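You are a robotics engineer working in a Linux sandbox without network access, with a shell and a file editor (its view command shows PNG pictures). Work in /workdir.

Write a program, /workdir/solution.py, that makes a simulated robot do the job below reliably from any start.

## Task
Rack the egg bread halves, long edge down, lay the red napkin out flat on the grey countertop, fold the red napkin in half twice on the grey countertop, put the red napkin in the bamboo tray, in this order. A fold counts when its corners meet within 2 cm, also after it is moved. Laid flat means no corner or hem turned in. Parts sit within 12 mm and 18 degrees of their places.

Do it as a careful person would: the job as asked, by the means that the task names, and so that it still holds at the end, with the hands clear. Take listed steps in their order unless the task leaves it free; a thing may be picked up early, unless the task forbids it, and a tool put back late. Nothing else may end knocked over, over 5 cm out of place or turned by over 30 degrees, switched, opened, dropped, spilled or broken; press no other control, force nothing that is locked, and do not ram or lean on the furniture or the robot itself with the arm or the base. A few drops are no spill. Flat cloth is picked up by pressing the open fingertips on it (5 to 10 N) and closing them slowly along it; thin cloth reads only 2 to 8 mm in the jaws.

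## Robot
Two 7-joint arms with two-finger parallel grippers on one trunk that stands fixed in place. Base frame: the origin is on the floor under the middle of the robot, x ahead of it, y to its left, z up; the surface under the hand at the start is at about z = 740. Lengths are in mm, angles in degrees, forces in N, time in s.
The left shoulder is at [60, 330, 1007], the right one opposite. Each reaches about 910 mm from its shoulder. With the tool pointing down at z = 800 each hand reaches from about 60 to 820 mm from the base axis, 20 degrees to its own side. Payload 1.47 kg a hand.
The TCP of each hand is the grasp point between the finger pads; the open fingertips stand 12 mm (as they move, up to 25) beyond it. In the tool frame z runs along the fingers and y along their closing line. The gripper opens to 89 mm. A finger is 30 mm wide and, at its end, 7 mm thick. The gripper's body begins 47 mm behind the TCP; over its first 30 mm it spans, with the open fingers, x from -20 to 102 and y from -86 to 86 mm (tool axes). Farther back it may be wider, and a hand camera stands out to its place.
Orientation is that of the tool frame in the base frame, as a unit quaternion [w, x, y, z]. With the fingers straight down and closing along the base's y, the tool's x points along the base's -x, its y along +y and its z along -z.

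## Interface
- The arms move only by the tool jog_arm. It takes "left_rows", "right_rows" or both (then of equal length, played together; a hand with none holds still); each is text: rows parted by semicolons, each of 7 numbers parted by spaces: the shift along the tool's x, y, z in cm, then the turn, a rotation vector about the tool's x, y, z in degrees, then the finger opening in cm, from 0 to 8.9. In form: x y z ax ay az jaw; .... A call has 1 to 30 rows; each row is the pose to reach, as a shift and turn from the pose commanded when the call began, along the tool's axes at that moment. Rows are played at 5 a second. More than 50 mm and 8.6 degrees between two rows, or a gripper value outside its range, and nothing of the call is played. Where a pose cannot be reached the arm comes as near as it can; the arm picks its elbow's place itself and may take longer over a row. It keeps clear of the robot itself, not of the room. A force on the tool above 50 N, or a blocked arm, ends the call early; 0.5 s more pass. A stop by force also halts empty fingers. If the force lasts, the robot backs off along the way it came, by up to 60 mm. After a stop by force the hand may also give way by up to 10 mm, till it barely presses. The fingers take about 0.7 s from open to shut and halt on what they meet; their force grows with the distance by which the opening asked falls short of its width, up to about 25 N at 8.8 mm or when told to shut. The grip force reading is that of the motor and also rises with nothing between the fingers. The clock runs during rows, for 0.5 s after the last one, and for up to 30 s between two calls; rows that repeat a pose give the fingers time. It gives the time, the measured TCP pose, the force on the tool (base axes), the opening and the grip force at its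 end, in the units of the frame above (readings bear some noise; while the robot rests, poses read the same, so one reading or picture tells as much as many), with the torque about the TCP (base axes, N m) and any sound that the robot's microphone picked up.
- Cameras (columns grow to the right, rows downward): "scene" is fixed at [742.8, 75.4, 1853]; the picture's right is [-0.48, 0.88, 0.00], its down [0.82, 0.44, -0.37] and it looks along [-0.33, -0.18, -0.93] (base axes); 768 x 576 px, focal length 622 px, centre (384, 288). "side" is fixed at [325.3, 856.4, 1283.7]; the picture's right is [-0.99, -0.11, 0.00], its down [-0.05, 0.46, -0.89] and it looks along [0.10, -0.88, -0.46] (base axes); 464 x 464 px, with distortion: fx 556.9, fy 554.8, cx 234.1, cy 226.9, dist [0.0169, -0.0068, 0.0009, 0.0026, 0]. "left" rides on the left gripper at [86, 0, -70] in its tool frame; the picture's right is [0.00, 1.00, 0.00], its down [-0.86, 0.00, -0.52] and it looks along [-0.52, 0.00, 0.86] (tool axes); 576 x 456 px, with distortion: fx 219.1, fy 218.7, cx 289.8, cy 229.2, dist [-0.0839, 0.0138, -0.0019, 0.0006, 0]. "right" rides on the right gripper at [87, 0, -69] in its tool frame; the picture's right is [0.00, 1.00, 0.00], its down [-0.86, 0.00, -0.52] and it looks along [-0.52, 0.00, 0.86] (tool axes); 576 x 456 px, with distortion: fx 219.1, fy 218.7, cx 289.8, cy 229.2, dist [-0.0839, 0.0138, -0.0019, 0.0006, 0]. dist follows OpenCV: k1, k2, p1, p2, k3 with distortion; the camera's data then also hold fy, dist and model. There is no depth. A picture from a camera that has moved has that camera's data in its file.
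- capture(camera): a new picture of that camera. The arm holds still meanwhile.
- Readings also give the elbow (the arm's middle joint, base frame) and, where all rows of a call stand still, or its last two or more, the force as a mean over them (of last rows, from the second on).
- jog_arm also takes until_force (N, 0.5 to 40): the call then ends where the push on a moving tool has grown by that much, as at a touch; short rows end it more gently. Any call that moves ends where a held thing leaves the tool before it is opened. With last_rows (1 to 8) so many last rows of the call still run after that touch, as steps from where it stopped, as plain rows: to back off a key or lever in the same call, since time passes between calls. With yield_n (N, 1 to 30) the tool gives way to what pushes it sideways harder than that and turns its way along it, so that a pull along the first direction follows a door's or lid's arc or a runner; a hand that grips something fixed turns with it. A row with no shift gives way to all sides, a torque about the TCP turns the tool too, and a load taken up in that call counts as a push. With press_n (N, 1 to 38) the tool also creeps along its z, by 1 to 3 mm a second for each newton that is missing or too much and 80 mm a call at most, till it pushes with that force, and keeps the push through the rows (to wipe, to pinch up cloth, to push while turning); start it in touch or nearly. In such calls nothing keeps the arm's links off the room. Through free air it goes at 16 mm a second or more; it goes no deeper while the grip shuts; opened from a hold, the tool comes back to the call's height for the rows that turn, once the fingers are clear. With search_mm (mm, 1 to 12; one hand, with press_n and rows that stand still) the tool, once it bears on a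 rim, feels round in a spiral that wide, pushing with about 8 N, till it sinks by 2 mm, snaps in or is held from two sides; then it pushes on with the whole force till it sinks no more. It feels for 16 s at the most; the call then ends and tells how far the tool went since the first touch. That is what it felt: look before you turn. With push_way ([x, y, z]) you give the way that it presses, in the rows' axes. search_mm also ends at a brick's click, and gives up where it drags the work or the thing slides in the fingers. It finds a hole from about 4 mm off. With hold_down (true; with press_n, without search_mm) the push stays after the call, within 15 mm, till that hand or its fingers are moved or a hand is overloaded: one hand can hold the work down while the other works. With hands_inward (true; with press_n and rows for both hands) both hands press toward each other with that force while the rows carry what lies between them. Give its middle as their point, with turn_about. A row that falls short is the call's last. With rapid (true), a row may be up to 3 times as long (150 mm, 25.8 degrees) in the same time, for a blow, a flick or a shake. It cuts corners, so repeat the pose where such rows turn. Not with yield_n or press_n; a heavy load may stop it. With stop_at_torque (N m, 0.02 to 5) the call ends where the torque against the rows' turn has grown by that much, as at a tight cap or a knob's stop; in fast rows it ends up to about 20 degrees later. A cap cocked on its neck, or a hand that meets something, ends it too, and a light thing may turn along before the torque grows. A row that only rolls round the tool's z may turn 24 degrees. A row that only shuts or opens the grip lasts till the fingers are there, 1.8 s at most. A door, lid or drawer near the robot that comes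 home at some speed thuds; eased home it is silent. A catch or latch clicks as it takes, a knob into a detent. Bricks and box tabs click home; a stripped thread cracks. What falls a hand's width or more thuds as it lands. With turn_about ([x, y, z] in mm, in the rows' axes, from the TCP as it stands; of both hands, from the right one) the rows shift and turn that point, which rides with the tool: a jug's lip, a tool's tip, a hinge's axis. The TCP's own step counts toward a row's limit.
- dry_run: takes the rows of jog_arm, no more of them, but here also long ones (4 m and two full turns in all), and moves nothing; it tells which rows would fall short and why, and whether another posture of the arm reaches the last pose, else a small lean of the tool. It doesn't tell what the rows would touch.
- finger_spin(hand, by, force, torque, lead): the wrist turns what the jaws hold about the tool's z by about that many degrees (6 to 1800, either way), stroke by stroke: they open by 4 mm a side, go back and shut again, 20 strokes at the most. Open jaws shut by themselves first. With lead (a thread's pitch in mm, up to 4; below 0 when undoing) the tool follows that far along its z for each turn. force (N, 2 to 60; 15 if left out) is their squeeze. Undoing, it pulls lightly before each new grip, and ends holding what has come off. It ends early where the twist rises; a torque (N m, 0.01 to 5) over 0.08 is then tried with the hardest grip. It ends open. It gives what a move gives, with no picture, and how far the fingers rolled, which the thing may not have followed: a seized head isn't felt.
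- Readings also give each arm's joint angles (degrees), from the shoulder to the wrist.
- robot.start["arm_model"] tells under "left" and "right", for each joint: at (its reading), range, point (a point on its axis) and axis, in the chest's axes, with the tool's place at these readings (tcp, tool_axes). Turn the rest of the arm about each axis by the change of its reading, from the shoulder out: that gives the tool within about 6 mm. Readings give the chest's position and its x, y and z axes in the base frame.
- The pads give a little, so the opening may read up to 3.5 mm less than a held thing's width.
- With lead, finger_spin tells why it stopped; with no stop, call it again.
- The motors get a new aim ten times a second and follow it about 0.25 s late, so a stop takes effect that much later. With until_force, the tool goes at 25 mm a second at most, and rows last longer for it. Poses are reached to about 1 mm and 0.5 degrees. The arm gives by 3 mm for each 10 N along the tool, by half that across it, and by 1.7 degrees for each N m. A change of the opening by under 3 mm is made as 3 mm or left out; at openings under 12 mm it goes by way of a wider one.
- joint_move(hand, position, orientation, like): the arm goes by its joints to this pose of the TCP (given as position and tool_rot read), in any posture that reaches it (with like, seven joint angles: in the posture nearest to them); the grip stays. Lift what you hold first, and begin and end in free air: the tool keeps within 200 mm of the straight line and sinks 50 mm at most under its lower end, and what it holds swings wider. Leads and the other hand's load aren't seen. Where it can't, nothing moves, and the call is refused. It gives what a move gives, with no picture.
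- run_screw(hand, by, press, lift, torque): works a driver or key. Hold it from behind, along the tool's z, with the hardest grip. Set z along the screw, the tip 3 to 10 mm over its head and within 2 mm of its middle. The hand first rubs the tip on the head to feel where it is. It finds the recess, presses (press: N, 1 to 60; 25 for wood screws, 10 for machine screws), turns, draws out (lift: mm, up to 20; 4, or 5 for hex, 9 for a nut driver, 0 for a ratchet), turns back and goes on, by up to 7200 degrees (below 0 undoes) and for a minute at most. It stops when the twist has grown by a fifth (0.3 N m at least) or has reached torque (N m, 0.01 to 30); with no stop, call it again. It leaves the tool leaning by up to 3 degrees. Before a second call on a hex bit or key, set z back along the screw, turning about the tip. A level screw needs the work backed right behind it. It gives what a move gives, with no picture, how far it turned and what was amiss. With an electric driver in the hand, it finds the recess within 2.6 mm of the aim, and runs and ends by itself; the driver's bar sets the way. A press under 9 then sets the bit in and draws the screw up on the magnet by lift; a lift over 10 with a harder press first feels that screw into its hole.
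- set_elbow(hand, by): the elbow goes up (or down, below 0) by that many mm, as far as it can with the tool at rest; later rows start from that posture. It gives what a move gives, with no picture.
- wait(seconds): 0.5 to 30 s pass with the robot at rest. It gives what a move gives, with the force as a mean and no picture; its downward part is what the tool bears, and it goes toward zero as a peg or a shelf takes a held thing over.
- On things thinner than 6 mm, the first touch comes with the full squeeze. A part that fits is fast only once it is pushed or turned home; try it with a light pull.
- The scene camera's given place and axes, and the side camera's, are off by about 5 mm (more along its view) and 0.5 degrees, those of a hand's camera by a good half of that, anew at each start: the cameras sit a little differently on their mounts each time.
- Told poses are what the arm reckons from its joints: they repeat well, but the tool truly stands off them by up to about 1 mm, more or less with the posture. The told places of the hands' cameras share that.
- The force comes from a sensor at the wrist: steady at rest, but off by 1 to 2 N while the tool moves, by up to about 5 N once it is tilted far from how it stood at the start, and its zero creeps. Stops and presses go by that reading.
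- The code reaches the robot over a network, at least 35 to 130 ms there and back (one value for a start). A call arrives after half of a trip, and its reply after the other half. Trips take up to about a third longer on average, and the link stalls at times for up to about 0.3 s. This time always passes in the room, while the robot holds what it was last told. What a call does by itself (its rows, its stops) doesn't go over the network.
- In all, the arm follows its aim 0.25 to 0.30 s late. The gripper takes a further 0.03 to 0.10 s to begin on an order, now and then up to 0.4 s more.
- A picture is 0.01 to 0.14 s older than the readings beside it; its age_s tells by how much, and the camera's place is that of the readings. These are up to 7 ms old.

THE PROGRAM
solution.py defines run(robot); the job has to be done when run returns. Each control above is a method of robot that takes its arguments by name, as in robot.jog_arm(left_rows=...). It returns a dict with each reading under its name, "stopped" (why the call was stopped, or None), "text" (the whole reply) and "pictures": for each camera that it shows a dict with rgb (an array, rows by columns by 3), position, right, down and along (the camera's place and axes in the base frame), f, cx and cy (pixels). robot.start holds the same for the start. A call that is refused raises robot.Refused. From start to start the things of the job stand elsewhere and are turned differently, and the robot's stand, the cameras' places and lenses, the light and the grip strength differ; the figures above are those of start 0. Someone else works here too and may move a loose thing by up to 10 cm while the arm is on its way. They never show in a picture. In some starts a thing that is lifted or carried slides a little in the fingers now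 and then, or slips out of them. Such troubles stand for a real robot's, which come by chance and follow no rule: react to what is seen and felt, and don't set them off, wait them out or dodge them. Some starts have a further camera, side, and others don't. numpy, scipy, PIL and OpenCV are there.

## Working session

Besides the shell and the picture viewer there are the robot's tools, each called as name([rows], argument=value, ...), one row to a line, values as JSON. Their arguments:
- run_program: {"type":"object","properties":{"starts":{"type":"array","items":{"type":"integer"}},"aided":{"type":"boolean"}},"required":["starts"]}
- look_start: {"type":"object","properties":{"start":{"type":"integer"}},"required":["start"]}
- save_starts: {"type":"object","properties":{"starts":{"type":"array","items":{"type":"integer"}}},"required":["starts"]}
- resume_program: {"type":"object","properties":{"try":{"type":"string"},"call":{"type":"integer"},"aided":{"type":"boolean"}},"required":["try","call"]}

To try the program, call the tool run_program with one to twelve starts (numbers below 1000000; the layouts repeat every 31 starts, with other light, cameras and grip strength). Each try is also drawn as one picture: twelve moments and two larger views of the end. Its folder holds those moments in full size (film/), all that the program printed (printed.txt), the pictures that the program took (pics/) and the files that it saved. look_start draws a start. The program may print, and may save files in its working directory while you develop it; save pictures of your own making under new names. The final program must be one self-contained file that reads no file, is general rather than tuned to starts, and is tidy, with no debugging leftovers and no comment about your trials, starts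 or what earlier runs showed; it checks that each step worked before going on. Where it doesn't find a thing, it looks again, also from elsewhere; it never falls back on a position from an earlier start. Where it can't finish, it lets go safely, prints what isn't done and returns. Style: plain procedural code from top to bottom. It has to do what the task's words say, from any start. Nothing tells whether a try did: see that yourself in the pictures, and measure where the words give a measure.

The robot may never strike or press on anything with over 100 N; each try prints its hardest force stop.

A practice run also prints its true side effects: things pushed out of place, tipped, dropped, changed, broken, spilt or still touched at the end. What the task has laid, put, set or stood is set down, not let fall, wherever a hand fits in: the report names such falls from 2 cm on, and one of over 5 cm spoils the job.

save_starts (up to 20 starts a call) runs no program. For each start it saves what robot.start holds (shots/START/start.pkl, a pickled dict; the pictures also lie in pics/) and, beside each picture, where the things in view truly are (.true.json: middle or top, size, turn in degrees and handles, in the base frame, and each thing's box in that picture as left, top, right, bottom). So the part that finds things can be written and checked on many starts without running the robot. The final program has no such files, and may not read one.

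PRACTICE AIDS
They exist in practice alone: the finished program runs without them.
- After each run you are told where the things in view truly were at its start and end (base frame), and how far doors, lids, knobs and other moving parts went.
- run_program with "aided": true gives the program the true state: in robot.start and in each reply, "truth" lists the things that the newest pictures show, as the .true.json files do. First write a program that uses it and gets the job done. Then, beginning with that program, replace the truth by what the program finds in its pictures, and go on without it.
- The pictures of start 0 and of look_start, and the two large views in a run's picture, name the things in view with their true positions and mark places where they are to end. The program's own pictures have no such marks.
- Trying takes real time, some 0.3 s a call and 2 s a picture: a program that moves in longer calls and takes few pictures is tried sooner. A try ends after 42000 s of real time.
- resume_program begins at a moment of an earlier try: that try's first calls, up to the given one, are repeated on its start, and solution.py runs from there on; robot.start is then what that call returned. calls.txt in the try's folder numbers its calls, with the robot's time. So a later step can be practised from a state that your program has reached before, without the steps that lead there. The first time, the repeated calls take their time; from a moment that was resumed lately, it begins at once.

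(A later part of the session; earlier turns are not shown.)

```bash
cd /workdir; cat src/g_folds.py; cat tools/b.sh; ls runs | tail -5
```

```text
# ---------------------------------------------------------------- folding
#
# For each fold the napkin is lifted along its middle line, so that its halves hang side by side, and laid down again.

LAYERS = 2.45  # the jaws read more than this on four layers of cloth
NEAT = 10.0  # the mismatch up to which the corners of the folded napkin meet
BULGE = 3.0  # how far the round creases draw the middle of its outline to their side
Edge = collections.namedtuple('Edge', 'xy tangent colour pale')


def hem_between(start, end):
    """The hem from one corner to the next: its middle, its heading, its colour and which way its pale end lies."""
    return Edge((start.xy + end.xy) / 2, heading(end.xy - start.xy), start.place[1], 1 if start.place[0] else -1)


def aim_at(robot, edges, depth, width, aside=0):
    """Hovers over the middle of each edge and finds it anew by the checks; returns the grips, or None if it has moved."""
    def grip_for(xy, tangent):
        return Grip(xy + depth * unit(tangent + 90) + aside * unit(tangent), tangent - 90, width)

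    move(robot, {hand: over(hand, grip_for(edge.xy, edge.tangent), 62) for hand, edge in edges.items()}, hold=1)
    grips = {}
    for hand, edge in edges.items():
        along, inward = unit(edge.tangent), unit(edge.tangent + 90)
        sought = edge.xy + edge.pale * (PERIOD - STRIPE) / 2 * along
        found = marks(look(robot, hand), sought, 15, [(HEMS[0][0], edge.colour)], edge.tangent + np.arange(-6, 7, 2), pitch=1.0, size=38)
        log('  aim', hand, found and (round(found[0].score, 2), (found[0].xy - sought).round().tolist())) #DEV
        if not found or abs((found[0].xy - sought) @ along) > 11:
            say('  NO AIM', hand, found and (round(found[0].score, 2), (found[0].xy - sought).round().tolist())) #DEV
            return None
        shift = found[0].xy - sought
        grips[hand] = grip_for(edge.xy + shift @ along * along + np.clip(shift @ inward, -5, 4) * inward, (found[0].yaw + edge.tangent) / 2)
    return grips


def fold_once(robot, corners):
    """Folds the flat napkin so that its crease lies on the near side."""
    hems = {'right': hem_between(*corners[:2]), 'left': hem_between(*corners[2:])}
    for _ in range(3):
        grips = aim_at(robot, hems, 15, 40)
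        if not grips:
            break
        gather(robot, grips)
        hems = {hand: hem for hand, hem in hems.items() if not has_cloth(hand, 1.3)}
        if not hems:
            break
        say('  missed', *hems) #DEV
    if hems:
        return let_go(robot)
    gap = length((position('left') - position('right'))[:2])
    crease = room['work'] - (125, 0)

    def both(back, z, lean):
        return {hand: reaching(hand, crease + (back, SIDES[hand] * gap / 2), z, 90 * SIDES[hand], (-lean, 0)) for hand in HANDS}

    if not (move(robot, {hand: at(z=900) for hand in HANDS}, step=25) and together(robot, [both(260, 945, 0)], step=25, turn=5, hold=1)
            and together(robot, [both(215, 905, 0), both(150, 885, 5), both(25, 776, 25), both(0, 772, 25)], step=22)):
        say('  fold 1 stopped', now['stopped']) #DEV
        return let_go(robot)
    move(robot, {hand: at(z=774, jaw=18) for hand in HANDS}, hold=2)
    together(robot, [both(-30, 820, 25), both(-20, 870, 10)], step=20)
    room['napkin'] = crease + (78, 0)
    return True


def crease_of(robot, corners):
    """Looks at the halved napkin; returns its crease if its corners meet, else None."""
    pictures, cloth = view_napkin(robot)
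    middle, long, short, yaw = box_of(cloth)
    far = unit(wrap(yaw - 90, 180))
    tops = [marks(pictures[hand], middle + far * short / 2 + SIDES[hand] * long / 2 * unit(heading(far) + 90), 22, [corner.place],
                  heading(far) + 180 + (SIDES[hand] - 1) * 45 + np.arange(-9, 10, 3), least=0.5)
            for hand, corner in (('right', corners[1]), ('left', corners[2]))]
    say('half', round(long), round(short), [round(t[0].score, 2) for t in tops if t], true_half()) #DEV
    if not all(tops) or long > SIDE + 16 or not SIDE / 2 - 8 < short < SIDE / 2 + 12:
        return None
    hem = hem_between(tops[0][0], tops[1][0])
    return Edge(hem.xy - far * ((hem.xy - middle) @ far + short / 2), heading(far) - 90, SIDE - hem.colour, -hem.pale)


def pinch_crease(robot, crease):
    """The left hand pinches up both layers at the middle of the crease; it spreads out again a pinch of one layer."""
    for depth in (17, 11, 20, 14, 17):
        grips = aim_at(robot, {'left': crease}, depth, 50, -3)
        if not grips:
            return False
        gather(robot, grips)
        room['M'] = room.get('M', []) + [opening('left')] #DEV
        if LAYERS < opening('left') < 5:
            return True
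        dwell(robot, ['left'], 2, press_n=4)
        play(robot, {'left': [[0, 0, tip_length(0) - tip_length(jaw), 0, 0, k % 2, jaw]
                              for k, jaw in enumerate(np.linspace(0, 50, 10)[1:])]}, press_n=4)
        move(robot, {'left': at(z=800)}, step=15)
    say('  M failed', room.pop('M')) #DEV
    return False


def take_ridge(robot, peak, far):
    """The right hand straddles the ridge near its peak, strokes it upright from there outward and closes on it."""
    for _ in range(3):
        move(robot, {'right': at(peak + 72 * far, TABLE + 90, heading(far), 12 * far, 50)})
        move(robot, {'right': at(z=TABLE + 28 + tip_length(50))}, step=25, hold=1)
        move(robot, {'right': [at(z=TABLE + 28 + tip_length(13), jaw=13), at(), at(), at(peak + 112 * far, lean=4 * far), at(jaw=9), at(),
                               *(at(z=TABLE + height + tip_length(9)) for height in (24, 20, 16, 12))]}, step=10, hold=1)
        dwell(robot, ['right'], 2, 0)
        squeeze(robot, ['right'])
        say('  M', room.pop('M', ''), 'E', opening('right')) #DEV
        if LAYERS < opening('right') < 6:
            return has_cloth('left')
        move(robot, {'right': [at(jaw=40), at(), at(z=TABLE + 90)]}, step=25)
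    return False


def lay_quarter(robot, holding):
    """Draws the hanging napkin to the right over the countertop and lets go; holding(xy, z, lean) gives the hands' waypoints."""
    end = room['work'] + (-60, -140)
    legs = [holding(end + (0, back), z, (0, -lean)) for back, z, lean in
            ((260, 932, 0), (215, 890, 0), (130, 868, 10), (45, 795, 42), (0, 780, 42), (-45, 825, 42), (-30, 890, 0))]
    together(robot, legs[:1], step=22, turn=5, hold=1)
    look(robot, 'right'); say('  hang', opening('left'), opening('right'), has_truth() and (ncorners()[:, 2] - 740).round()) #DEV
    if not together(robot, legs[1:5], step=22):
        say('  lay stopped', now['stopped']) #DEV
        return let_go(robot)
    dwell(robot, legs[0], 2, 26)
    together(robot, legs[5:], step=18)
    room['napkin'] = end + (0, 78)
    return True


def fold_again(robot, crease):
    """Folds the halved napkin: the left hand raises the middle of the crease, and the right takes the ridge that forms."""
    far = unit(crease.tangent + 90)
    repose(robot, 'right', reaching('right', crease.xy + 195 * far, 900, heading(far), 8 * far))
    repose(robot, 'left', at(crease.xy + 10 * far, 880, heading(-far), (0, 0)))
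    if not pinch_crease(robot, crease):
        return False
    peak = position('left')[:2] - 35 * far
    move(robot, {'left': at(peak, 800, lean=-15 * far), 'right': at(crease.xy + 150 * far, 850)}, step=10, hold=1)
    look(robot, 'right') #DEV
    if not (has_cloth('left') and take_ridge(robot, peak, far)):
        say('  no ridge', opening('left'), opening('right')) #DEV
        return let_go(robot)
    span = position('left') - position('right')
    slope = math.degrees(math.asin(span[2] / length(span)))
    rest, gap = length(span) * unit(0.4 * slope)[::-1]
    leans = {'left': -15 - 0.6 * slope, 'right': 4 - 0.6 * slope}

    def both(centre, z, lean, along=unit(0)):
        return {hand: at(centre - SIDES[hand] * gap / 2 * along, z + (hand == 'left') * rest * min((z - 770) / 90, 1),
                         heading(-SIDES[hand] * along), leans[hand] * along + lean) for hand in HANDS}

    together(robot, [both((position('left') + position('right'))[:2] / 2, 860, 0, far)], step=20)
    laid = lay_quarter(robot, both)
    move(robot, {'left': at(position('left')[:2] + (-20, 170), 940, -140, (0, 0)), 'right': at(position('right')[:2] + (20, 0), 920, lean=(0, 0))})
    return laid


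def mismatch(picture, cloth, yaw, place):
    """How far the top layer's corner, found by its checks, falls short of the folded napkin's outline; yaw leads to that corner."""
    axes = level(yaw)[:2, :2]
    local = cloth @ axes
    tip = axes @ [local[local[:, 1 - k] > local[:, 1 - k].max() - 60, k].max() for k in (0, 1)]
    top = marks(picture, tip - axes @ (9, 9), 15, [place], yaw + 180 + np.arange(-9, 10, 3), pitch=1.0, size=70, least=0.7, margin=-4)
    _, long, short, _ = box_of(cloth)
    room['fit'] = round(long), round(short), top and (((top[0].xy - tip) @ axes).round().tolist(), round(top[0].score, 2)) #DEV
    if not top or short < SIDE / 2 - 10:
        return math.inf
    return max(length(top[0].xy - tip), long - SIDE / 2 - 6)


def quarter_of(robot, place):
    """Looks at the twice folded napkin; returns the grip on its last crease, the points that it covers and its mismatch."""
    pictures, cloth = view_napkin(robot)
    middle, _, _, yaw = box_of(cloth)
    yaw = wrap(yaw, 90)
    local = (cloth - middle) @ level(yaw)[:2, :2]
    grip = Grip(middle + (local[np.abs(local[:, 0]) < 20, 1].min() + 1) * unit(yaw + 90), yaw, 30)
    off = mismatch(pictures['left'], cloth, yaw, place)
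    say('quarter', round(min(off, 99)), room['fit'], round(yaw), true_quarter()) #DEV
    return grip, cloth, off


# ---------------------------------------------------------------- into the tray

def still_covers(picture, cloth):
    """Whether the napkin still lies on these points, and not beside them."""
    middle, long, short, yaw = box_of(cloth)
    offsets = plane((0, 0), long / 2 + 30, 0, 3)
    points = spot(middle, TABLE + 3) + offsets @ level(yaw).T
    depth = ((long / 2, short / 2) - np.abs(offsets[..., :2])).min(-1)
    sure = (sample(picture, 'seen', points) > 0.99) & (np.abs(depth) > 7)
    wrong = (closed(sample(picture, 'tone', points) > 0.4, 3) != (depth > 0))[sure].mean()
    log('  covers', wrong) #DEV
    return wrong < 0.04


def take_edge(robot, grip, cloth):
    """With one fingertip on the countertop beside the last crease, the other draws that crease up against it."""
    repose(robot, 'right', at(grip.xy, 900, grip.yaw, (0, 0)))
    move(robot, {'right': over('right', grip, 60)}, hold=1)
    if not still_covers(look(robot, 'right'), cloth):
        say('  MOVED') #DEV
        return False
    move(robot, {'right': over('right', grip, 7)}, step=25)
    dwell(robot, ['right'], 3, press_n=6)
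    play(robot, {'right': [[0, (max(jaw, 5) - grip.width) / 2, tip_length(grip.width) - tip_length(jaw), 0, 0, 0, jaw]
                           for jaw in np.linspace(grip.width, 0, 11)[1:]]}, press_n=6)
    play(robot, {'right': [[0, 0, -rise, 0, 0, 0, 0] for rise in (1.5, 3, 4, 4, 4)]})
    squeeze(robot, ['right'])
    say('  edge', opening('right')) #DEV
    if not has_cloth('right', LAYERS):
        return False
    start, inward = position('right')[:2], unit(grip.yaw + 90)
    move(robot, {'right': [at(start - 10 * inward, 812), at(start + 20 * inward, 900), at(z=940)]}, step=22)
    squeeze(robot, ['right'])
    return True


def track_tray(picture):
    """Renews the tray's place from a near picture; False if it is not seen."""
    clear = {**picture, 'seen': picture['seen'] * ~grown(closed(picture['red'] > 0.5, 12), 8)}
    middle, yaw, quality = find_lying(clear, 'warm', TRAY, 20, room['tray'][0], 260)
    log('  tray', middle.round(), round(yaw), round(quality, 2)) #DEV
    if quality > 0.55:
        room['tray'] = middle, wrap(yaw, 90)
    else: say('  TRAY NOT SEEN', quality) #DEV
    return quality > 0.55


def view_tray(robot):
    """Looks into the tray from above with the empty right hand."""
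    for _ in range(3):
        middle, yaw = room['tray']
        move(robot, {'right': at(z=max(position('right')[2], 880), jaw=88)})
        repose(robot, 'right', reaching('right', middle + (0, 20), 930, yaw + 90))
        picture = look(robot, 'right')
        if not track_tray(picture):
            room['tray'] = search(robot, tray_in) or room['tray']
        if length(room['tray'][0] - middle) < 25:
            break
    return picture


def put_in_tray(robot):
    """Carries the folded napkin by its last crease to the tray and draws it in over the rim, which keeps its layers straight."""
    move(robot, {'right': at(z=1005)}, step=25)
    for _ in range(3):
        middle, yaw = room['tray']
        repose(robot, 'right', reaching('right', middle + (-30, 70), 1005, yaw + 90, 12 * unit(yaw)))
        dwell(robot, ['right'], 2)
        if not (has_cloth('right') and track_tray(look(robot, 'right'))) or length(room['tray'][0] - middle) < 25:
            break
    if not has_cloth('right'):
        return let_go(robot)
    middle, yaw = room['tray']
    path = [at(middle + along * unit(yaw) - 2 * unit(yaw + 90), z, yaw + 90, lean * unit(yaw)) for along, z, lean in
            ((-140, 985, 22), (-150, 935, 22), (-100, 930, 22), (-55, 910, 22), (-15, 875, 22), (15, 830, 22), (45, 795, 20), (80, 783, 20))]
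    move(robot, {'right': path[:2]}, step=22, hold=1)
    if length(position('right') - path[1][:3]) > 5: say('  SHORT of start', position('right') - path[1][:3], now['stopped']) #DEV
    look(robot, 'scene'); room['hang'] = true_in_tray(), opening('right') #DEV
    move(robot, {'right': path[2:]}, step=14)
    if length(position('right') - path[-1][:3]) > 5: say('  SHORT of end', position('right') - path[-1][:3], now['stopped']) #DEV
    dwell(robot, ['right'], 2, 26)
    move(robot, {'right': [pose(position('right') - 45 * axes_of('right')[:, 2]), at(middle + (0, 20), 930, lean=(0, 0))]}, step=22)


def lies_in_tray(robot, place):
    """Whether the napkin lies square in the middle of the tray, with its corners together."""
    picture = view_tray(robot)
    picture['position'] -= 8 * UP
    middle, yaw = room['tray']
    points = spot(middle, TABLE + 2) + plane((0, 0), TRAY[0] / 2 - 10, 0, 1.5) @ level(yaw).T
    parts = blobs(opened((sample(picture, 'warm', points) < 0.5) & (sample(picture, 'seen', points) > 0.5), 3), 4000)
    if not parts:
        say('TRAY empty') #DEV
        return False
    cloth = points[parts[0]][:, :2]
    centre, long, short, turn = box_of(cloth)
    centre, turn = centre + BULGE * (unit(yaw + 90) - unit(yaw)), wrap(turn - yaw, 90)
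    off = mismatch(picture, cloth, yaw + turn + 90, place)
    filled = len(cloth) * 1.5 ** 2 / (long * short)
    say('TRAY', (centre - middle).round(), round(turn), round(filled, 2), round(min(off, 99)), room['fit'], 'true', true_tray()) #DEV
    return length(centre - middle) < 11 and abs(turn) < 15 and filled > 0.9 and off < 1.55 * NEAT


def fetch(robot):
    """Finds the napkin, and if it lies in or on the tray, brings it back to the working place."""
    found = search(robot, napkin_in)
    if not found:
        raise Trouble('the napkin was not found')
    room['napkin'] = found[0]
    for _ in range(3):
        if np.abs(room['napkin'] - room['tray'][0]).max() > 210:
            return
        stand_aside(robot, 'left')
        picture = view_tray(robot)
        middle, yaw = room['tray']
        offsets = plane((0, 0), 260, 0, 2)
        points = spot(middle, TABLE + 10) + offsets @ level(yaw).T
        depth = ndimage.distance_transform_edt(closed(sample(picture, 'red', points) * sample(picture, 'seen', points) > 0.5, 4))
        depth[np.abs(np.abs(offsets).max(-1) - TRAY[0] / 2) < 45] = 0
        if depth.max() < 4:
            return
        grip = Grip(points.reshape(-1, 3)[depth.argmax(), :2], yaw + 90, 44)
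        move(robot, {'right': over('right', grip, 90)})
        if pinch(robot, {'right': grip}, 14):
            end = room['work'] + (-30, 60)
            move(robot, {'right': [at(z=1100), reaching('right', end - (0, 200), 1100, 45)]}, step=30, turn=5)
            move(robot, {'right': [reaching('right', end - (0, 180), 930), reaching('right', end, 790), reaching('right', end, 770)]}, step=25)
            room['napkin'] = room['work'] - (30, 20)
        let_go(robot)
#!/bin/bash
cd /workdir; cat src/[a-c]_*.py $(ls src/[e-y]_*.py 2>/dev/null) src/dev_log.py "$@" > solution.py; python3 -m py_compile solution.py && wc -l solution.py
033_start87
033_start89
034_start67
035_start67
036_start67
```

```bash
cd /workdir; tools/b.sh
```

```text
1715 solution.py
```

run_program(starts=[99,100,101,102,106,108,109,112,116,117,119,123], aided=true)

```text
start 99: the program ran to its end; ended at 754 s after 403 calls; force stops 0; side effects: none; picture: runs/037_start99/film.png
truly, at the start (base frame, mm): toast rack middle [694.0, -312.0, 761.0], turned 120.0 degrees; egg bread half middle [295.0, -9.0, 748.0], turned 20.0 degrees; egg bread half middle [312.0, -163.0, 748.0], turned -110.0 degrees; egg bread half middle [406.0, -141.0, 748.0], turned 106.0 degrees; egg bread half middle [604.0, -139.0, 748.0], turned -81.0 degrees; red napkin middle [477.0, 77.0, 753.0], its own corners [[436.0, 42.0, 741.0], [382.0, 112.0, 741.0], [465.0, 225.0, 741.0], [607.0, -10.0, 741.0]], 38% lying open; grey countertop top [548.0, 253.0, 740.0], turned 90.0 degrees; napkin tray top [329.0, -362.0, 745.0], turned -88.0 degrees; bamboo tray middle [329.0, -362.0, 755.0], turned -88.0 degrees
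truly, at the end (base frame, mm): toast rack middle [694.0, -312.0, 761.0], turned 120.0 degrees; egg bread half middle [707.0, -307.0, 771.0], turned -61.0 degrees; egg bread half middle [659.0, -331.0, 771.0], turned 120.0 degrees; egg bread half middle [684.0, -318.0, 771.0], turned -60.0 degrees; egg bread half middle [727.0, -291.0, 771.0], turned 121.0 degrees; red napkin middle [331.0, -361.0, 751.0], its own corners [[251.0, -281.0, 747.0], [267.0, -299.0, 745.0], [244.0, -285.0, 746.0], [240.0, -292.0, 747.0]], 25% lying open; grey countertop top [548.0, 253.0, 740.0], turned 90.0 degrees; napkin tray top [329.0, -362.0, 745.0], turned -88.0 degrees; bamboo tray middle [329.0, -362.0, 755.0], turned -88.0 degrees
bread 0 194.9
flat 0.38 +2 0.98 [90, 87, 91, 90] (328, 745)
half 340 172 [0.86, 0.91] [4, 6]
  M [2.0, 4.8] E 2.8
  hang 4.8 2.8 [23. 24. 27. 28.]
quarter 5 (174, 170, ([-1.0, -5.0], 0.92)) 0 8 [[-1,2,1],[0,3,2],[3,-1,3],[-1,-5,0]]
  edge 3.1
STOP 219 put_in_tray stopped in row 6 (right hand): the arm was blocked (forearm on something outside); the commanded pos
  SHORT of start [46.04624485 23.2258569  55.7       ] stopped in row 6 (right hand): the arm was blocked (forearm on something outside); the commanded pose is now the measured one
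TRAY [-3. -2.] 0 0.88 8 (178, 166, ([-0.0, -3.0], 0.79)) true 24 [[-55,59,2],[-73,63,5],[-78,64,8],[-69,66,1]] [ 1. -2.] 775.0
flat 0.37 +0 0.6 -1 0.78 +2 0.94 -2 0.99 [88, 89, 85, 88] (329, 745)
half 341 171 [0.71, 0.87] [1, 9]
  M [2.8] E 2.8
  hang 2.8 2.8 [32. 41. 27. 24.]
quarter 9 (176, 172, ([1.0, -9.0], 0.92)) -3 21 [[0,0,2],[2,-13,0],[-2,4,0],[-1,8,0]]
  edge 3.6
STOP 392 put_in_tray stopped in row 7 (right hand): the arm was blocked; the commanded pose is now the measured one
  SHORT of start [35.68181869 19.16966835 54.3       ] stopped in row 7 (right hand): the arm was blocked; the commanded pose is now the measured one
TRAY [ 2. -1.] 1 0.92 7 (177, 171, ([1.0, -7.0], 0.92)) true 28 [[-75,80,2],[-59,62,0],[-82,77,1],[-86,70,2]] [2. 1.] 770.0
Done.
elbow (114, 'put_in_tray')

start 100: the program ran to its end; ended at 464 s after 253 calls; force stops 0; side effects: none; picture: runs/037_start100/film.png
truly, at the start (base frame, mm): toast rack middle [823.0, -427.0, 761.0], turned 41.0 degrees; egg bread half middle [359.0, -239.0, 748.0], turned -83.0 degrees; egg bread half middle [472.0, -265.0, 748.0], turned -86.0 degrees; egg bread half middle [754.0, -177.0, 748.0], turned 57.0 degrees; egg bread half middle [576.0, -264.0, 748.0], turned -101.0 degrees; red napkin middle [531.0, -44.0, 757.0], its own corners [[488.0, -86.0, 741.0], [437.0, 0.0, 755.0], [553.0, 21.0, 741.0], [614.0, -151.0, 741.0]], 33% lying open; grey countertop top [648.0, 153.0, 740.0], turned 90.0 degrees; napkin tray top [458.0, -453.0, 745.0], turned -90.0 degrees; bamboo tray middle [458.0, -453.0, 755.0], turned -90.0 degrees
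truly, at the end (base frame, mm): toast rack middle [820.0, -425.0, 761.0], turned 40.0 degrees; egg bread half middle [797.0, -395.0, 771.0], turned -140.0 degrees; egg bread half middle [813.0, -417.0, 771.0], turned -140.0 degrees; egg bread half middle [845.0, -456.0, 771.0], turned 39.0 degrees; egg bread half middle [829.0, -438.0, 771.0], turned -140.0 degrees; red napkin middle [462.0, -454.0, 750.0], its own corners [[394.0, -405.0, 746.0], [380.0, -376.0, 746.0], [379.0, -373.0, 747.0], [380.0, -379.0, 748.0]], 26% lying open; grey countertop top [648.0, 153.0, 740.0], turned 90.0 degrees; napkin tray top [459.0, -453.0, 745.0], turned -90.0 degrees; bamboo tray middle [459.0, -453.0, 755.0], turned -90.0 degrees
  in 3 short 6 tilt 24 6
bread 0 178.4
flat 0.33 +1 0.63 +2 0.92 -2 1.0 [91, 78, 89, 88] (328, 742)
half 342 170 [0.84, 0.76] [5, 6]
  M [2.7] E 3.1
  hang 2.7 3.1 [40. 29. 31. 36.]
quarter 9 (175, 173, ([0.0, -9.0], 0.94)) -5 17 [[-4,-10,0],[-6,6,0],[5,5,0],[5,-1,3]]
  edge 3.1
TRAY [5. 0.] 1 0.97 7 (172, 167, ([-7.0, 0.0], 0.94)) true 35 [[-64,45,1],[-78,74,1],[-80,77,2],[-78,71,3]] [ 3. -1.] 766.0
Done.

start 101: the program ran to its end; ended at 477 s after 262 calls; force stops 0; side effects: none; picture: runs/037_start101/film.png
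truly, at the start (base frame, mm): toast rack middle [612.0, -381.0, 761.0], turned -178.0 degrees; egg bread half middle [331.0, -206.0, 748.0], turned 166.0 degrees; egg bread half middle [459.0, -200.0, 748.0], turned -136.0 degrees; egg bread half middle [738.0, -155.0, 748.0], turned 156.0 degrees; egg bread half middle [580.0, -207.0, 748.0], turned 5.0 degrees; red napkin middle [557.0, 8.0, 757.0], its own corners [[520.0, -33.0, 740.0], [456.0, 17.0, 741.0], [509.0, 130.0, 741.0], [670.0, -21.0, 741.0]], 30% lying open; grey countertop top [598.0, 203.0, 740.0], turned 90.0 degrees; napkin tray top [397.0, -398.0, 745.0], turned -94.0 degrees; bamboo tray middle [397.0, -398.0, 755.0], turned -94.0 degrees
truly, at the end (base frame, mm): toast rack middle [612.0, -381.0, 761.0], turned -178.0 degrees; egg bread half middle [611.0, -340.0, 771.0], turned -178.0 degrees; egg bread half middle [612.0, -368.0, 771.0], turned -178.0 degrees; egg bread half middle [614.0, -419.0, 771.0], turned -178.0 degrees; egg bread half middle [611.0, -393.0, 771.0], turned 2.0 degrees; red napkin middle [399.0, -398.0, 748.0], its own corners [[326.0, -312.0, 746.0], [322.0, -315.0, 747.0], [324.0, -311.0, 748.0], [323.0, -323.0, 749.0]], 26% lying open; grey countertop top [598.0, 203.0, 740.0], turned 90.0 degrees; napkin tray top [397.0, -398.0, 745.0], turned -94.0 degrees; bamboo tray middle [397.0, -398.0, 755.0], turned -94.0 degrees
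  in 1 short 31 tilt 0 0
bread 0 186.0
flat 0.3 +1 0.73 -2 0.98 [90, 89, 86, 87] (325, 745)
half 340 174 [0.88, 0.64] [5, 8]
  M [3.2] E 3.2
  hang 3.2 2.8 [39. 28. 33. 42.]
quarter 14 (176, 173, ([2.0, -14.0], 0.92)) -5 16 [[0,-6,0],[-7,8,0],[4,4,1],[2,-6,3]]
  edge 3.6
  hang 88.0 3.6 [18.  8. 13. 15.]
quarter 9 (170, 169, ([-7.0, -5.0], 0.9)) -1 41 [[-1,-30,0],[-3,11,0],[6,10,0],[-3,9,3]]
  edge 3.6
TRAY [ 2. -0.] 0 0.97 12 (171, 170, ([-12.0, 1.0], 0.92)) true 12 [[-75,77,1],[-78,74,2],[-77,78,3],[-77,66,4]] [2. 0.] 761.0
Done.

start 102: the program ran to its end; ended at 550 s after 305 calls; force stops 0; side effects: none; picture: runs/037_start102/film.png
truly, at the start (base frame, mm): toast rack middle [776.0, -483.0, 761.0], turned 168.0 degrees; egg bread half middle [372.0, -147.0, 748.0], turned -69.0 degrees; egg bread half middle [723.0, -256.0, 748.0], turned -91.0 degrees; egg bread half middle [598.0, -224.0, 748.0], turned -71.0 degrees; egg bread half middle [480.0, -208.0, 748.0], turned 71.0 degrees; red napkin middle [540.0, -10.0, 756.0], its own corners [[509.0, -52.0, 741.0], [445.0, -16.0, 751.0], [481.0, 117.0, 741.0], [653.0, -60.0, 745.0]], 34% lying open; grey countertop top [648.0, 153.0, 740.0], turned 90.0 degrees; napkin tray top [433.0, -420.0, 745.0], turned -88.0 degrees; bamboo tray middle [433.0, -420.0, 755.0], turned -88.0 degrees
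truly, at the end (base frame, mm): toast rack middle [775.0, -485.0, 761.0], turned 168.0 degrees; egg bread half middle [765.0, -525.0, 771.0], turned 168.0 degrees; egg bread half middle [782.0, -446.0, 771.0], turned 168.0 degrees; egg bread half middle [777.0, -473.0, 771.0], turned -12.0 degrees; egg bread half middle [771.0, -496.0, 771.0], turned -12.0 degrees; red napkin middle [436.0, -416.0, 747.0], its own corners [[351.0, -340.0, 747.0], [352.0, -343.0, 748.0], [352.0, -339.0, 749.0], [354.0, -340.0, 746.0]], 26% lying open; grey countertop top [648.0, 153.0, 740.0], turned 90.0 degrees; napkin tray top [433.0, -420.0, 745.0], turned -88.0 degrees; bamboo tray middle [433.0, -420.0, 755.0], turned -88.0 degrees
  pick 11 64.0
bread 0 208.7
flat 0.34 +2 0.98 [91, 86, 88, 90] (328, 748)
half 336 168 [0.87, 0.9] [3, 5]
  NO AIM left (0.82, [-6.0, 14.0])
flat 0.49 +2 0.98 [89, 89, 88, 83] (327, 747)
half 338 170 [0.88, 0.87] [3, 7]
  M [2.1, 1.6, 3.9] E 3.1
  hang 3.9 3.1 [23. 26. 26. 25.]
quarter 7 (178, 168, ([-3.0, -5.0], 0.91)) -3 12 [[-2,1,1],[1,0,1],[6,-1,2],[-6,-1,0]]
  edge 3.9
TRAY [3. 4.] 1 0.97 2 (170, 170, ([-2.0, -0.0], 0.94)) true 4 [[-80,81,2],[-79,78,3],[-79,82,4],[-77,81,1]] [3. 4.] 759.0
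Done.

start 106: the program ran to its end; ended at 872 s after 461 calls; force stops 0; side effects: napkin is still touched; picture: runs/037_start106/film.png
truly, at the start (base frame, mm): toast rack middle [694.0, -342.0, 761.0], turned 89.0 degrees; egg bread half middle [282.0, -254.0, 748.0], turned -91.0 degrees; egg bread half middle [378.0, -211.0, 748.0], turned -96.0 degrees; egg bread half middle [453.0, -247.0, 748.0], turned -93.0 degrees; egg bread half middle [648.0, -216.0, 748.0], turned 75.0 degrees; red napkin middle [507.0, -27.0, 755.0], its own corners [[476.0, -79.0, 741.0], [409.0, -45.0, 754.0], [504.0, 61.0, 741.0], [645.0, -81.0, 742.0]], 36% lying open; grey countertop top [548.0, 153.0, 740.0], turned 90.0 degrees; napkin tray top [366.0, -444.0, 745.0], turned -92.0 degrees; bamboo tray middle [366.0, -444.0, 755.0], turned -92.0 degrees
truly, at the end (base frame, mm): toast rack middle [694.0, -342.0, 761.0], turned 89.0 degrees; egg bread half middle [654.0, -342.0, 771.0], turned 89.0 degrees; egg bread half middle [682.0, -342.0, 771.0], turned 89.0 degrees; egg bread half middle [707.0, -343.0, 771.0], turned 90.0 degrees; egg bread half middle [734.0, -342.0, 771.0], turned -90.0 degrees; red napkin middle [481.0, 5.0, 744.0], its own corners [[566.0, 80.0, 753.0], [557.0, 88.0, 743.0], [561.0, 82.0, 749.0], [572.0, 67.0, 741.0]], 27% lying open; grey countertop top [548.0, 153.0, 740.0], turned 90.0 degrees; napkin tray top [368.0, -444.0, 745.0], turned -92.0 degrees; bamboo tray middle [368.0, -444.0, 755.0], turned -92.0 degrees
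bread 0 182.8
flat 0.36 +1 0.93 -2 0.98 [85, 86, 86, 87] (330, 741)
half 342 170 [0.84, 0.91] [2, 4]
  M [1.9, 3.0] E 3.0
  hang 3.0 3.0 [29. 27. 36. 34.]
quarter 8 (171, 171, ([-1.0, -8.0], 0.92)) -2 14 [[-1,2,1],[-3,6,1],[1,-2,2],[3,-7,0]]
  edge 3.7
TRAY [ 1. -4.] 1 0.96 16 (175, 172, ([-15.0, -3.0], 0.91)) true 26 [[-87,51,1],[-88,55,1],[-81,63,1],[-78,76,1]] [ 3. -5.] 767.0
  again [0.0]
STOP 342 close_along stopped in row 8 (right hand): the arm was blocked (hand on the other arm); the commanded pose is no
flat 0.34 +1 0.46 -2 0.7 +1 0.66 +1 0.71 -2 0.95 W 0.94 +2 0.98 [89, 88, 87, 89] (328, 744)
half 340 170 [0.88, 0.87] [6, 34]
  M [3.0] E 3.0
  hang 3.0 3.0 [24. 23. 30. 38.]
quarter 15 (182, 174, ([-9.0, -12.0], 0.89)) -3 26 [[2,1,12],[-7,9,2],[-3,3,8],[8,-12,0]]
EXC TimeoutError('cap') [('take_edge', 1468), ('dwell', 231), ('play', 180), ('f', 1671)]
elbow (92, 'rack_breads')

start 108: the program ran to its end; ended at 899 s after 469 calls; force stops 0; side effects: napkin is still touched; picture: runs/037_start108/film.png
truly, at the start (base frame, mm): toast rack middle [563.0, -347.0, 761.0], turned 134.0 degrees; egg bread half middle [286.0, -10.0, 748.0], turned -124.0 degrees; egg bread half middle [347.0, -178.0, 748.0], turned -108.0 degrees; egg bread half middle [449.0, -172.0, 748.0], turned -98.0 degrees; egg bread half middle [575.0, -142.0, 748.0], turned 153.0 degrees; red napkin middle [455.0, 64.0, 756.0], its own corners [[423.0, 23.0, 740.0], [369.0, 86.0, 741.0], [438.0, 157.0, 741.0], [567.0, -30.0, 743.0]], 35% lying open; grey countertop top [548.0, 253.0, 740.0], turned 90.0 degrees; napkin tray top [350.0, -360.0, 745.0], turned -90.0 degrees; bamboo tray middle [350.0, -360.0, 755.0], turned -90.0 degrees
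truly, at the end (base frame, mm): toast rack middle [564.0, -347.0, 761.0], turned 134.0 degrees; egg bread half middle [552.0, -354.0, 771.0], turned 134.0 degrees; egg bread half middle [534.0, -371.0, 771.0], turned 134.0 degrees; egg bread half middle [573.0, -335.0, 771.0], turned 134.0 degrees; egg bread half middle [591.0, -319.0, 771.0], turned 134.0 degrees; red napkin middle [448.0, 76.0, 750.0], its own corners [[531.0, 213.0, 741.0], [531.0, 207.0, 744.0], [531.0, -60.0, 749.0], [528.0, -56.0, 746.0]], 42% lying open; grey countertop top [548.0, 253.0, 740.0], turned 90.0 degrees; napkin tray top [350.0, -360.0, 745.0], turned -90.0 degrees; bamboo tray middle [350.0, -360.0, 755.0], turned -90.0 degrees
  in 1 short 36 tilt 0 0
  in 3 short 34 tilt 0 0
bread 0 188.6
flat 0.35 +1 0.88 +2 0.99 [89, 89, 83, 85] (330, 743)
half 340 172 [0.89, 0.68] [8, 9]
  M [4.3] E 3.1
  hang 4.3 3.1 [26. 22. 22. 31.]
quarter 9 (176, 169, ([-0.0, -9.0], 0.88)) -3 14 [[3,-6,0],[-5,5,0],[0,5,1],[2,-3,4]]
  edge 10.0
  hang 88.0 1.6 [3. 1. 1. 1.]
quarter 22 (173, 171, ([-21.0, -4.0], 0.91)) 3 29 [[10,-8,0],[3,2,0],[4,4,0],[-17,2,1]]
flat 0.26 -2 0.31 +1 0.27 -0 0.56 +1 0.59 -2 0.94 +1 0.73 -2 0.98 W 0.98 +2 0.98 [84, 89, 83, 78] (329, 743)
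half 338 170 [0.88, 0.83] [6, 6]
EXC TimeoutError('cap') [('take_ridge', 1364), ('move', 222), ('play', 180), ('f', 1671)]
elbow (112, 'together')

start 109: the program ran to its end; ended at 752 s after 403 calls; force stops 0; side effects: none; picture: runs/037_start109/film.png
truly, at the start (base frame, mm): toast rack middle [684.0, -419.0, 761.0], turned -52.0 degrees; egg bread half middle [257.0, -259.0, 748.0], turned -157.0 degrees; egg bread half middle [353.0, -221.0, 748.0], turned -92.0 degrees; egg bread half middle [436.0, -233.0, 748.0], turned -83.0 degrees; egg bread half middle [647.0, -223.0, 748.0], turned 65.0 degrees; red napkin middle [443.0, 0.0, 761.0], its own corners [[414.0, -40.0, 741.0], [382.0, 42.0, 789.0], [391.0, 67.0, 751.0], [532.0, -49.0, 741.0]], 24% lying open; grey countertop top [548.0, 153.0, 740.0], turned 90.0 degrees; napkin tray top [339.0, -452.0, 745.0], turned -84.0 degrees; bamboo tray middle [339.0, -452.0, 755.0], turned -84.0 degrees
truly, at the end (base frame, mm): toast rack middle [684.0, -419.0, 761.0], turned -52.0 degrees; egg bread half middle [654.0, -442.0, 771.0], turned 129.0 degrees; egg bread half middle [675.0, -427.0, 771.0], turned 128.0 degrees; egg bread half middle [694.0, -410.0, 771.0], turned 127.0 degrees; egg bread half middle [714.0, -392.0, 771.0], turned -53.0 degrees; red napkin middle [342.0, -449.0, 748.0], its own corners [[251.0, -377.0, 746.0], [251.0, -383.0, 747.0], [255.0, -380.0, 756.0], [257.0, -376.0, 746.0]], 26% lying open; grey countertop top [548.0, 153.0, 740.0], turned 90.0 degrees; napkin tray top [339.0, -452.0, 745.0], turned -84.0 degrees; bamboo tray middle [339.0, -452.0, 755.0], turned -84.0 degrees
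bread 0 181.6
flat 0.24 +1 0.9 -2 1.0 [90, 86, 79, 87] (322, 754)
half 338 169 [0.79, 0.85] [8, 17]
  M [3.1] E 2.7
  hang 3.1 2.7 [24. 24. 43. 39.]
quarter 15 (175, 173, ([1.0, -15.0], 0.89)) -2 24 [[-3,9,0],[3,10,0],[2,-8,16],[-1,-10,0]]
  edge 4.0
  hang 87.6 4.0 [ 1.  1. 19. 10.]
quarter 14 (174, 174, ([1.0, -14.0], 0.91)) 4 23 [[-1,6,1],[-2,10,1],[4,-8,14],[0,-9,0]]
  edge 4.0
  hang 87.6 4.0 [ 6.  5. 22. 15.]
quarter 13 (174, 172, ([2.0, -13.0], 0.91)) 0 22 [[-3,6,1],[-2,10,1],[4,-8,14],[0,-8,0]]
flat 0.26 +1 0.57 +2 0.97 +2 0.99 [91, 88, 88, 89] (328, 751)
half 338 171 [0.85, 0.9] [3, 8]
  M [2.7] E 2.7
  hang 2.7 2.7 [21. 24. 30. 28.]
quarter 9 (171, 170, ([-3.0, -8.0], 0.9)) -3 13 [[0,4,0],[-2,5,0],[1,-1,9],[2,-7,0]]
  edge 3.6
TRAY [ 4. -1.] 1 0.95 5 (176, 172, ([-4.0, -2.0], 0.94)) true 11 [[-81,80,1],[-82,74,2],[-78,76,11],[-75,80,1]] [3. 3.] 760.0
Done.
elbow (126, 'rack_breads')

start 112: the program ran to its end; ended at 941 s after 531 calls; force stops 0; side effects: napkin is still touched; picture: runs/037_start112/film.png
truly, at the start (base frame, mm): toast rack middle [599.0, -431.0, 761.0], turned -153.0 degrees; egg bread half middle [251.0, -266.0, 748.0], turned 107.0 degrees; egg bread half middle [349.0, -204.0, 748.0], turned -108.0 degrees; egg bread half middle [433.0, -234.0, 748.0], turned -92.0 degrees; egg bread half middle [557.0, -280.0, 748.0], turned -107.0 degrees; red napkin middle [489.0, -30.0, 753.0], its own corners [[460.0, -64.0, 741.0], [394.0, -49.0, 766.0], [416.0, 84.0, 741.0], [589.0, -28.0, 741.0]], 34% lying open; grey countertop top [548.0, 153.0, 740.0], turned 90.0 degrees; napkin tray top [353.0, -460.0, 745.0], turned -88.0 degrees; bamboo tray middle [353.0, -460.0, 755.0], turned -88.0 degrees
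truly, at the end (base frame, mm): toast rack middle [599.0, -431.0, 761.0], turned -153.0 degrees; egg bread half middle [583.0, -395.0, 771.0], turned 27.0 degrees; egg bread half middle [593.0, -419.0, 771.0], turned -153.0 degrees; egg bread half middle [606.0, -443.0, 771.0], turned -153.0 degrees; egg bread half middle [618.0, -467.0, 771.0], turned -153.0 degrees; red napkin middle [357.0, 121.0, 1056.0], its own corners [[372.0, 251.0, 1096.0], [309.0, 86.0, 952.0], [389.0, -39.0, 1119.0], [367.0, 125.0, 903.0]], 15% lying open; grey countertop top [548.0, 153.0, 740.0], turned 90.0 degrees; napkin tray top [353.0, -460.0, 745.0], turned -88.0 degrees
  pick 0 44.7
  pick 0 49.1
bread 0 187.5
flat 0.34 +1 0.78 -2 0.78 W 0.79 W 0.79 +2 0.86 +2 0.99 [84, 88, 90, 84] (324, 754)
half 340 168 [0.89, 0.89] [4, 7]
  NO AIM left (0.88, [-5.0, 11.0])
flat 0.51 +2 0.55 -2 0.98 +2 0.98 [89, 83, 89, 86] (327, 742)
half 340 170 [0.76, 0.91] [5, 8]
  NO AIM left (0.89, [-5.0, 15.0])
EXC TimeoutError('cap') [('tauten', 1068), ('move', 222), ('play', 180), ('f', 1671)]

start 116: the program ran to its end; ended at 524 s after 293 calls; force stops 0; side effects: none; picture: runs/037_start116/film.png
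truly, at the start (base frame, mm): toast rack middle [661.0, -321.0, 761.0], turned 133.0 degrees; egg bread half middle [320.0, -57.0, 748.0], turned 119.0 degrees; egg bread half middle [827.0, -33.0, 748.0], turned -53.0 degrees; egg bread half middle [484.0, -130.0, 748.0], turned -107.0 degrees; egg bread half middle [705.0, -37.0, 748.0], turned -172.0 degrees; red napkin middle [534.0, 72.0, 761.0], its own corners [[485.0, 69.0, 740.0], [449.0, 135.0, 741.0], [553.0, 144.0, 742.0], [559.0, -53.0, 741.0]], 27% lying open; grey countertop top [598.0, 253.0, 740.0], turned 90.0 degrees; napkin tray top [424.0, -347.0, 745.0], turned -95.0 degrees; bamboo tray middle [424.0, -347.0, 755.0], turned -95.0 degrees
truly, at the end (base frame, mm): toast rack middle [661.0, -321.0, 761.0], turned 134.0 degrees; egg bread half middle [633.0, -346.0, 771.0], turned -47.0 degrees; egg bread half middle [689.0, -296.0, 771.0], turned -48.0 degrees; egg bread half middle [650.0, -331.0, 771.0], turned 133.0 degrees; egg bread half middle [672.0, -310.0, 771.0], turned 134.0 degrees; red napkin middle [427.0, -350.0, 748.0], its own corners [[352.0, -263.0, 747.0], [348.0, -269.0, 747.0], [351.0, -266.0, 748.0], [357.0, -263.0, 746.0]], 26% lying open; grey countertop top [598.0, 253.0, 740.0], turned 90.0 degrees; napkin tray top [424.0, -347.0, 745.0], turned -95.0 degrees; bamboo tray middle [424.0, -347.0, 755.0], turned -95.0 degrees
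  in 2 short 33 tilt 0 0
  in 2 short 34 tilt 0 0
bread 0 201.8
flat 0.27 +1 0.66 +2 0.98 [87, 87, 87, 86] (330, 741)
half 336 172 [0.89, 0.89] [3, 5]
  M [2.7] E 2.7
  hang 2.7 2.7 [26. 22. 32. 33.]
STOP 216 together stopped in row 7 (right hand): the arm was blocked; the commanded pose is now the measured one
quarter 10 (177, 172, ([-3.0, -10.0], 0.91)) -4 13 [[-3,2,0],[0,6,1],[5,-2,3],[-1,-7,0]]
  edge 3.6
  hang 87.6 3.6 [ 6.  2. 11.  9.]
quarter 11 (176, 171, ([-7.0, -8.0], 0.91)) 3 25 [[-1,2,0],[-8,8,0],[1,2,1],[8,-11,0]]
  edge 3.1
  hang 87.6 3.1 [14. 10. 17. 15.]
quarter 7 (172, 168, ([-5.0, -5.0], 0.92)) 1 16 [[4,-1,1],[-6,6,1],[0,3,2],[2,-8,0]]
  edge 3.1
TRAY [ 2. -4.] 0 0.97 4 (173, 171, ([-4.0, -2.0], 0.94)) true 11 [[-79,77,2],[-82,71,2],[-80,74,3],[-74,77,1]] [ 3. -3.] 759.0
Done.
elbow (101, 'rack_breads')

start 117: the program ran to its end; ended at 379 s after 214 calls; force stops 0; side effects: none; picture: runs/037_start117/film.png
truly, at the start (base frame, mm): toast rack middle [726.0, -445.0, 761.0], turned 88.0 degrees; egg bread half middle [380.0, -102.0, 748.0], turned 106.0 degrees; egg bread half middle [442.0, -220.0, 748.0], turned 85.0 degrees; egg bread half middle [540.0, -225.0, 748.0], turned 47.0 degrees; egg bread half middle [770.0, -208.0, 748.0], turned 116.0 degrees; red napkin middle [584.0, -50.0, 754.0], its own corners [[541.0, -81.0, 741.0], [491.0, -11.0, 741.0], [593.0, 108.0, 741.0], [687.0, -145.0, 741.0]], 37% lying open; grey countertop top [648.0, 153.0, 740.0], turned 90.0 degrees; napkin tray top [451.0, -418.0, 745.0], turned -80.0 degrees; bamboo tray middle [451.0, -418.0, 755.0], turned -80.0 degrees
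truly, at the end (base frame, mm): toast rack middle [725.0, -446.0, 761.0], turned 88.0 degrees; egg bread half middle [714.0, -446.0, 771.0], turned 88.0 degrees; egg bread half middle [688.0, -446.0, 771.0], turned 88.0 degrees; egg bread half middle [737.0, -445.0, 771.0], turned 88.0 degrees; egg bread half middle [764.0, -449.0, 771.0], turned 88.0 degrees; red napkin middle [453.0, -414.0, 747.0], its own corners [[360.0, -349.0, 746.0], [357.0, -356.0, 746.0], [362.0, -349.0, 749.0], [365.0, -346.0, 746.0]], 26% lying open; grey countertop top [648.0, 153.0, 740.0], turned 90.0 degrees; napkin tray top [451.0, -418.0, 745.0], turned -80.0 degrees; bamboo tray middle [451.0, -418.0, 755.0], turned -80.0 degrees
bread 0 188.4
flat 0.37 +2 0.98 [89, 89, 89, 90] (330, 744)
half 338 170 [0.86, 0.89] [2, 8]
  M [3.0] E 3.0
  hang 3.0 3.0 [24. 24. 29. 33.]
quarter 8 (176, 171, ([-1.0, -8.0], 0.91)) -3 13 [[-4,4,1],[1,4,2],[4,-1,3],[-2,-8,0]]
  edge 3.7
TRAY [4. 6.] 0 0.95 4 (174, 171, ([-2.0, -3.0], 0.94)) true 13 [[-76,81,1],[-80,75,1],[-74,81,4],[-71,83,1]] [3. 4.] 758.0
Done.
elbow (87, 'rack_breads')

start 119: the program ran to its end; ended at 867 s after 447 calls; force stops 0; side effects: napkin is still touched; picture: runs/037_start119/film.png
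truly, at the start (base frame, mm): toast rack middle [719.0, -312.0, 761.0], turned -152.0 degrees; egg bread half middle [371.0, -98.0, 748.0], turned -152.0 degrees; egg bread half middle [471.0, -135.0, 748.0], turned -92.0 degrees; egg bread half middle [550.0, -115.0, 748.0], turned -100.0 degrees; egg bread half middle [792.0, -101.0, 748.0], turned -144.0 degrees; red napkin middle [541.0, 57.0, 757.0], its own corners [[499.0, 20.0, 741.0], [431.0, 85.0, 755.0], [507.0, 139.0, 743.0], [652.0, -12.0, 741.0]], 30% lying open; grey countertop top [648.0, 253.0, 740.0], turned 90.0 degrees; napkin tray top [494.0, -348.0, 745.0], turned -90.0 degrees; bamboo tray middle [494.0, -348.0, 755.0], turned -90.0 degrees
truly, at the end (base frame, mm): toast rack middle [719.0, -312.0, 761.0], turned -152.0 degrees; egg bread half middle [700.0, -278.0, 771.0], turned -152.0 degrees; egg bread half middle [711.0, -302.0, 771.0], turned -152.0 degrees; egg bread half middle [725.0, -324.0, 771.0], turned -152.0 degrees; egg bread half middle [739.0, -348.0, 771.0], turned -152.0 degrees; red napkin middle [730.0, 92.0, 1003.0], its own corners [[704.0, -11.0, 1111.0], [744.0, 127.0, 1062.0], [699.0, 195.0, 829.0], [701.0, -48.0, 876.0]], 15% lying open; grey countertop top [648.0, 253.0, 740.0], turned 90.0 degrees; napkin tray top [494.0, -348.0, 745.0], turned -90.0 degrees
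bread 0 183.2
flat 0.3 -2 0.63 +2 0.97 -2 0.99 [90, 85, 91, 88] (328, 743)
half 340 172 [0.83, 0.92] [3, 5]
  M [2.4, 4.4] E 2.0
  M  E 2.0
  M  E 2.0
  no ridge 4.4 40.0
flat 0.44 -2 0.53 -2 0.5 +2 0.98 [89, 86, 90, 85] (328, 742)
half 340 170 [0.88, 0.92] [4, 5]
  M [2.9] E 3.3
  hang 2.9 3.3 [21. 21. 25. 20.]
quarter 6 (174, 174, ([-1.0, -6.0], 0.93)) -1 16 [[2,2,0],[4,1,3],[0,-9,0],[-6,5,0]]
  edge 3.5
TRAY [5. 3.] -1 0.96 16 (176, 173, ([-16.0, 1.0], 0.94)) true 21 [[-76,76,1],[-78,73,4],[-65,89,1],[-79,75,1]] [4. 1.] 763.0
EXC TimeoutError('cap') [('tauten', 1068), ('move', 222), ('play', 180), ('f', 1671)]
elbow (97, 'rack_breads')

start 123: the program ran to its end; ended at 859 s after 450 calls; force stops 0; side effects: napkin is still touched; picture: runs/037_start123/film.png
truly, at the start (base frame, mm): toast rack middle [656.0, -513.0, 761.0], turned -163.0 degrees; egg bread half middle [543.0, -268.0, 748.0], turned 69.0 degrees; egg bread half middle [380.0, -276.0, 748.0], turned -163.0 degrees; egg bread half middle [762.0, -347.0, 748.0], turned -112.0 degrees; egg bread half middle [771.0, -153.0, 748.0], turned -53.0 degrees; red napkin middle [567.0, 18.0, 755.0], its own corners [[544.0, -32.0, 741.0], [471.0, 6.0, 743.0], [544.0, 157.0, 741.0], [692.0, -24.0, 741.0]], 37% lying open; grey countertop top [648.0, 153.0, 740.0], turned 90.0 degrees; napkin tray top [438.0, -467.0, 745.0], turned -90.0 degrees; bamboo tray middle [438.0, -467.0, 755.0], turned -90.0 degrees
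truly, at the end (base frame, mm): toast rack middle [656.0, -513.0, 761.0], turned -163.0 degrees; egg bread half middle [660.0, -524.0, 771.0], turned -162.0 degrees; egg bread half middle [672.0, -551.0, 771.0], turned 17.0 degrees; egg bread half middle [651.0, -501.0, 771.0], turned -163.0 degrees; egg bread half middle [645.0, -478.0, 771.0], turned 17.0 degrees; red napkin middle [581.0, 91.0, 744.0], its own corners [[640.0, 124.0, 741.0], [602.0, -72.0, 747.0], [389.0, 42.0, 740.0], [588.0, 219.0, 741.0]], 64% lying open; grey countertop top [648.0, 153.0, 740.0], turned 90.0 degrees; napkin tray top [438.0, -467.0, 745.0], turned -90.0 degrees
  in 0 short 31 tilt -12 4
  in 0 short 52 tilt -12 3
  in 0 short 6 tilt -12 3
  in 1 short 29 tilt -6 0
  in 1 short 30 tilt -6 0
bread 0 204.8
flat 0.37 +1 0.91 +2 0.98 [91, 87, 86, 80] (331, 741)
half 340 171 [0.89, 0.8] [5, 5]
  M [2.0, 3.2] E 2.8
  hang 2.4 2.8 [23.  5. 44. 55.]
quarter 99 (200, 171, []) -6 66 [[-10,5,0],[-23,29,0],[15,-11,0],[17,-23,0]]
flat 0.27 +1 0.32 -1 0.6 +2 0.97 [87, 89, 84, 77] (320, 752)
half 338 172 [0.88, 0.86] [3, 24]
  M [2.0, 2.4, 4.8] E 2.0
  M  E 2.0
  M  E 2.0
  no ridge 4.8 40.0
EXC TimeoutError('cap') [('gather', 1021), ('close_along', 1010), ('play', 180), ('f', 1671)]
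elbow (121, 'rack_breads')
```

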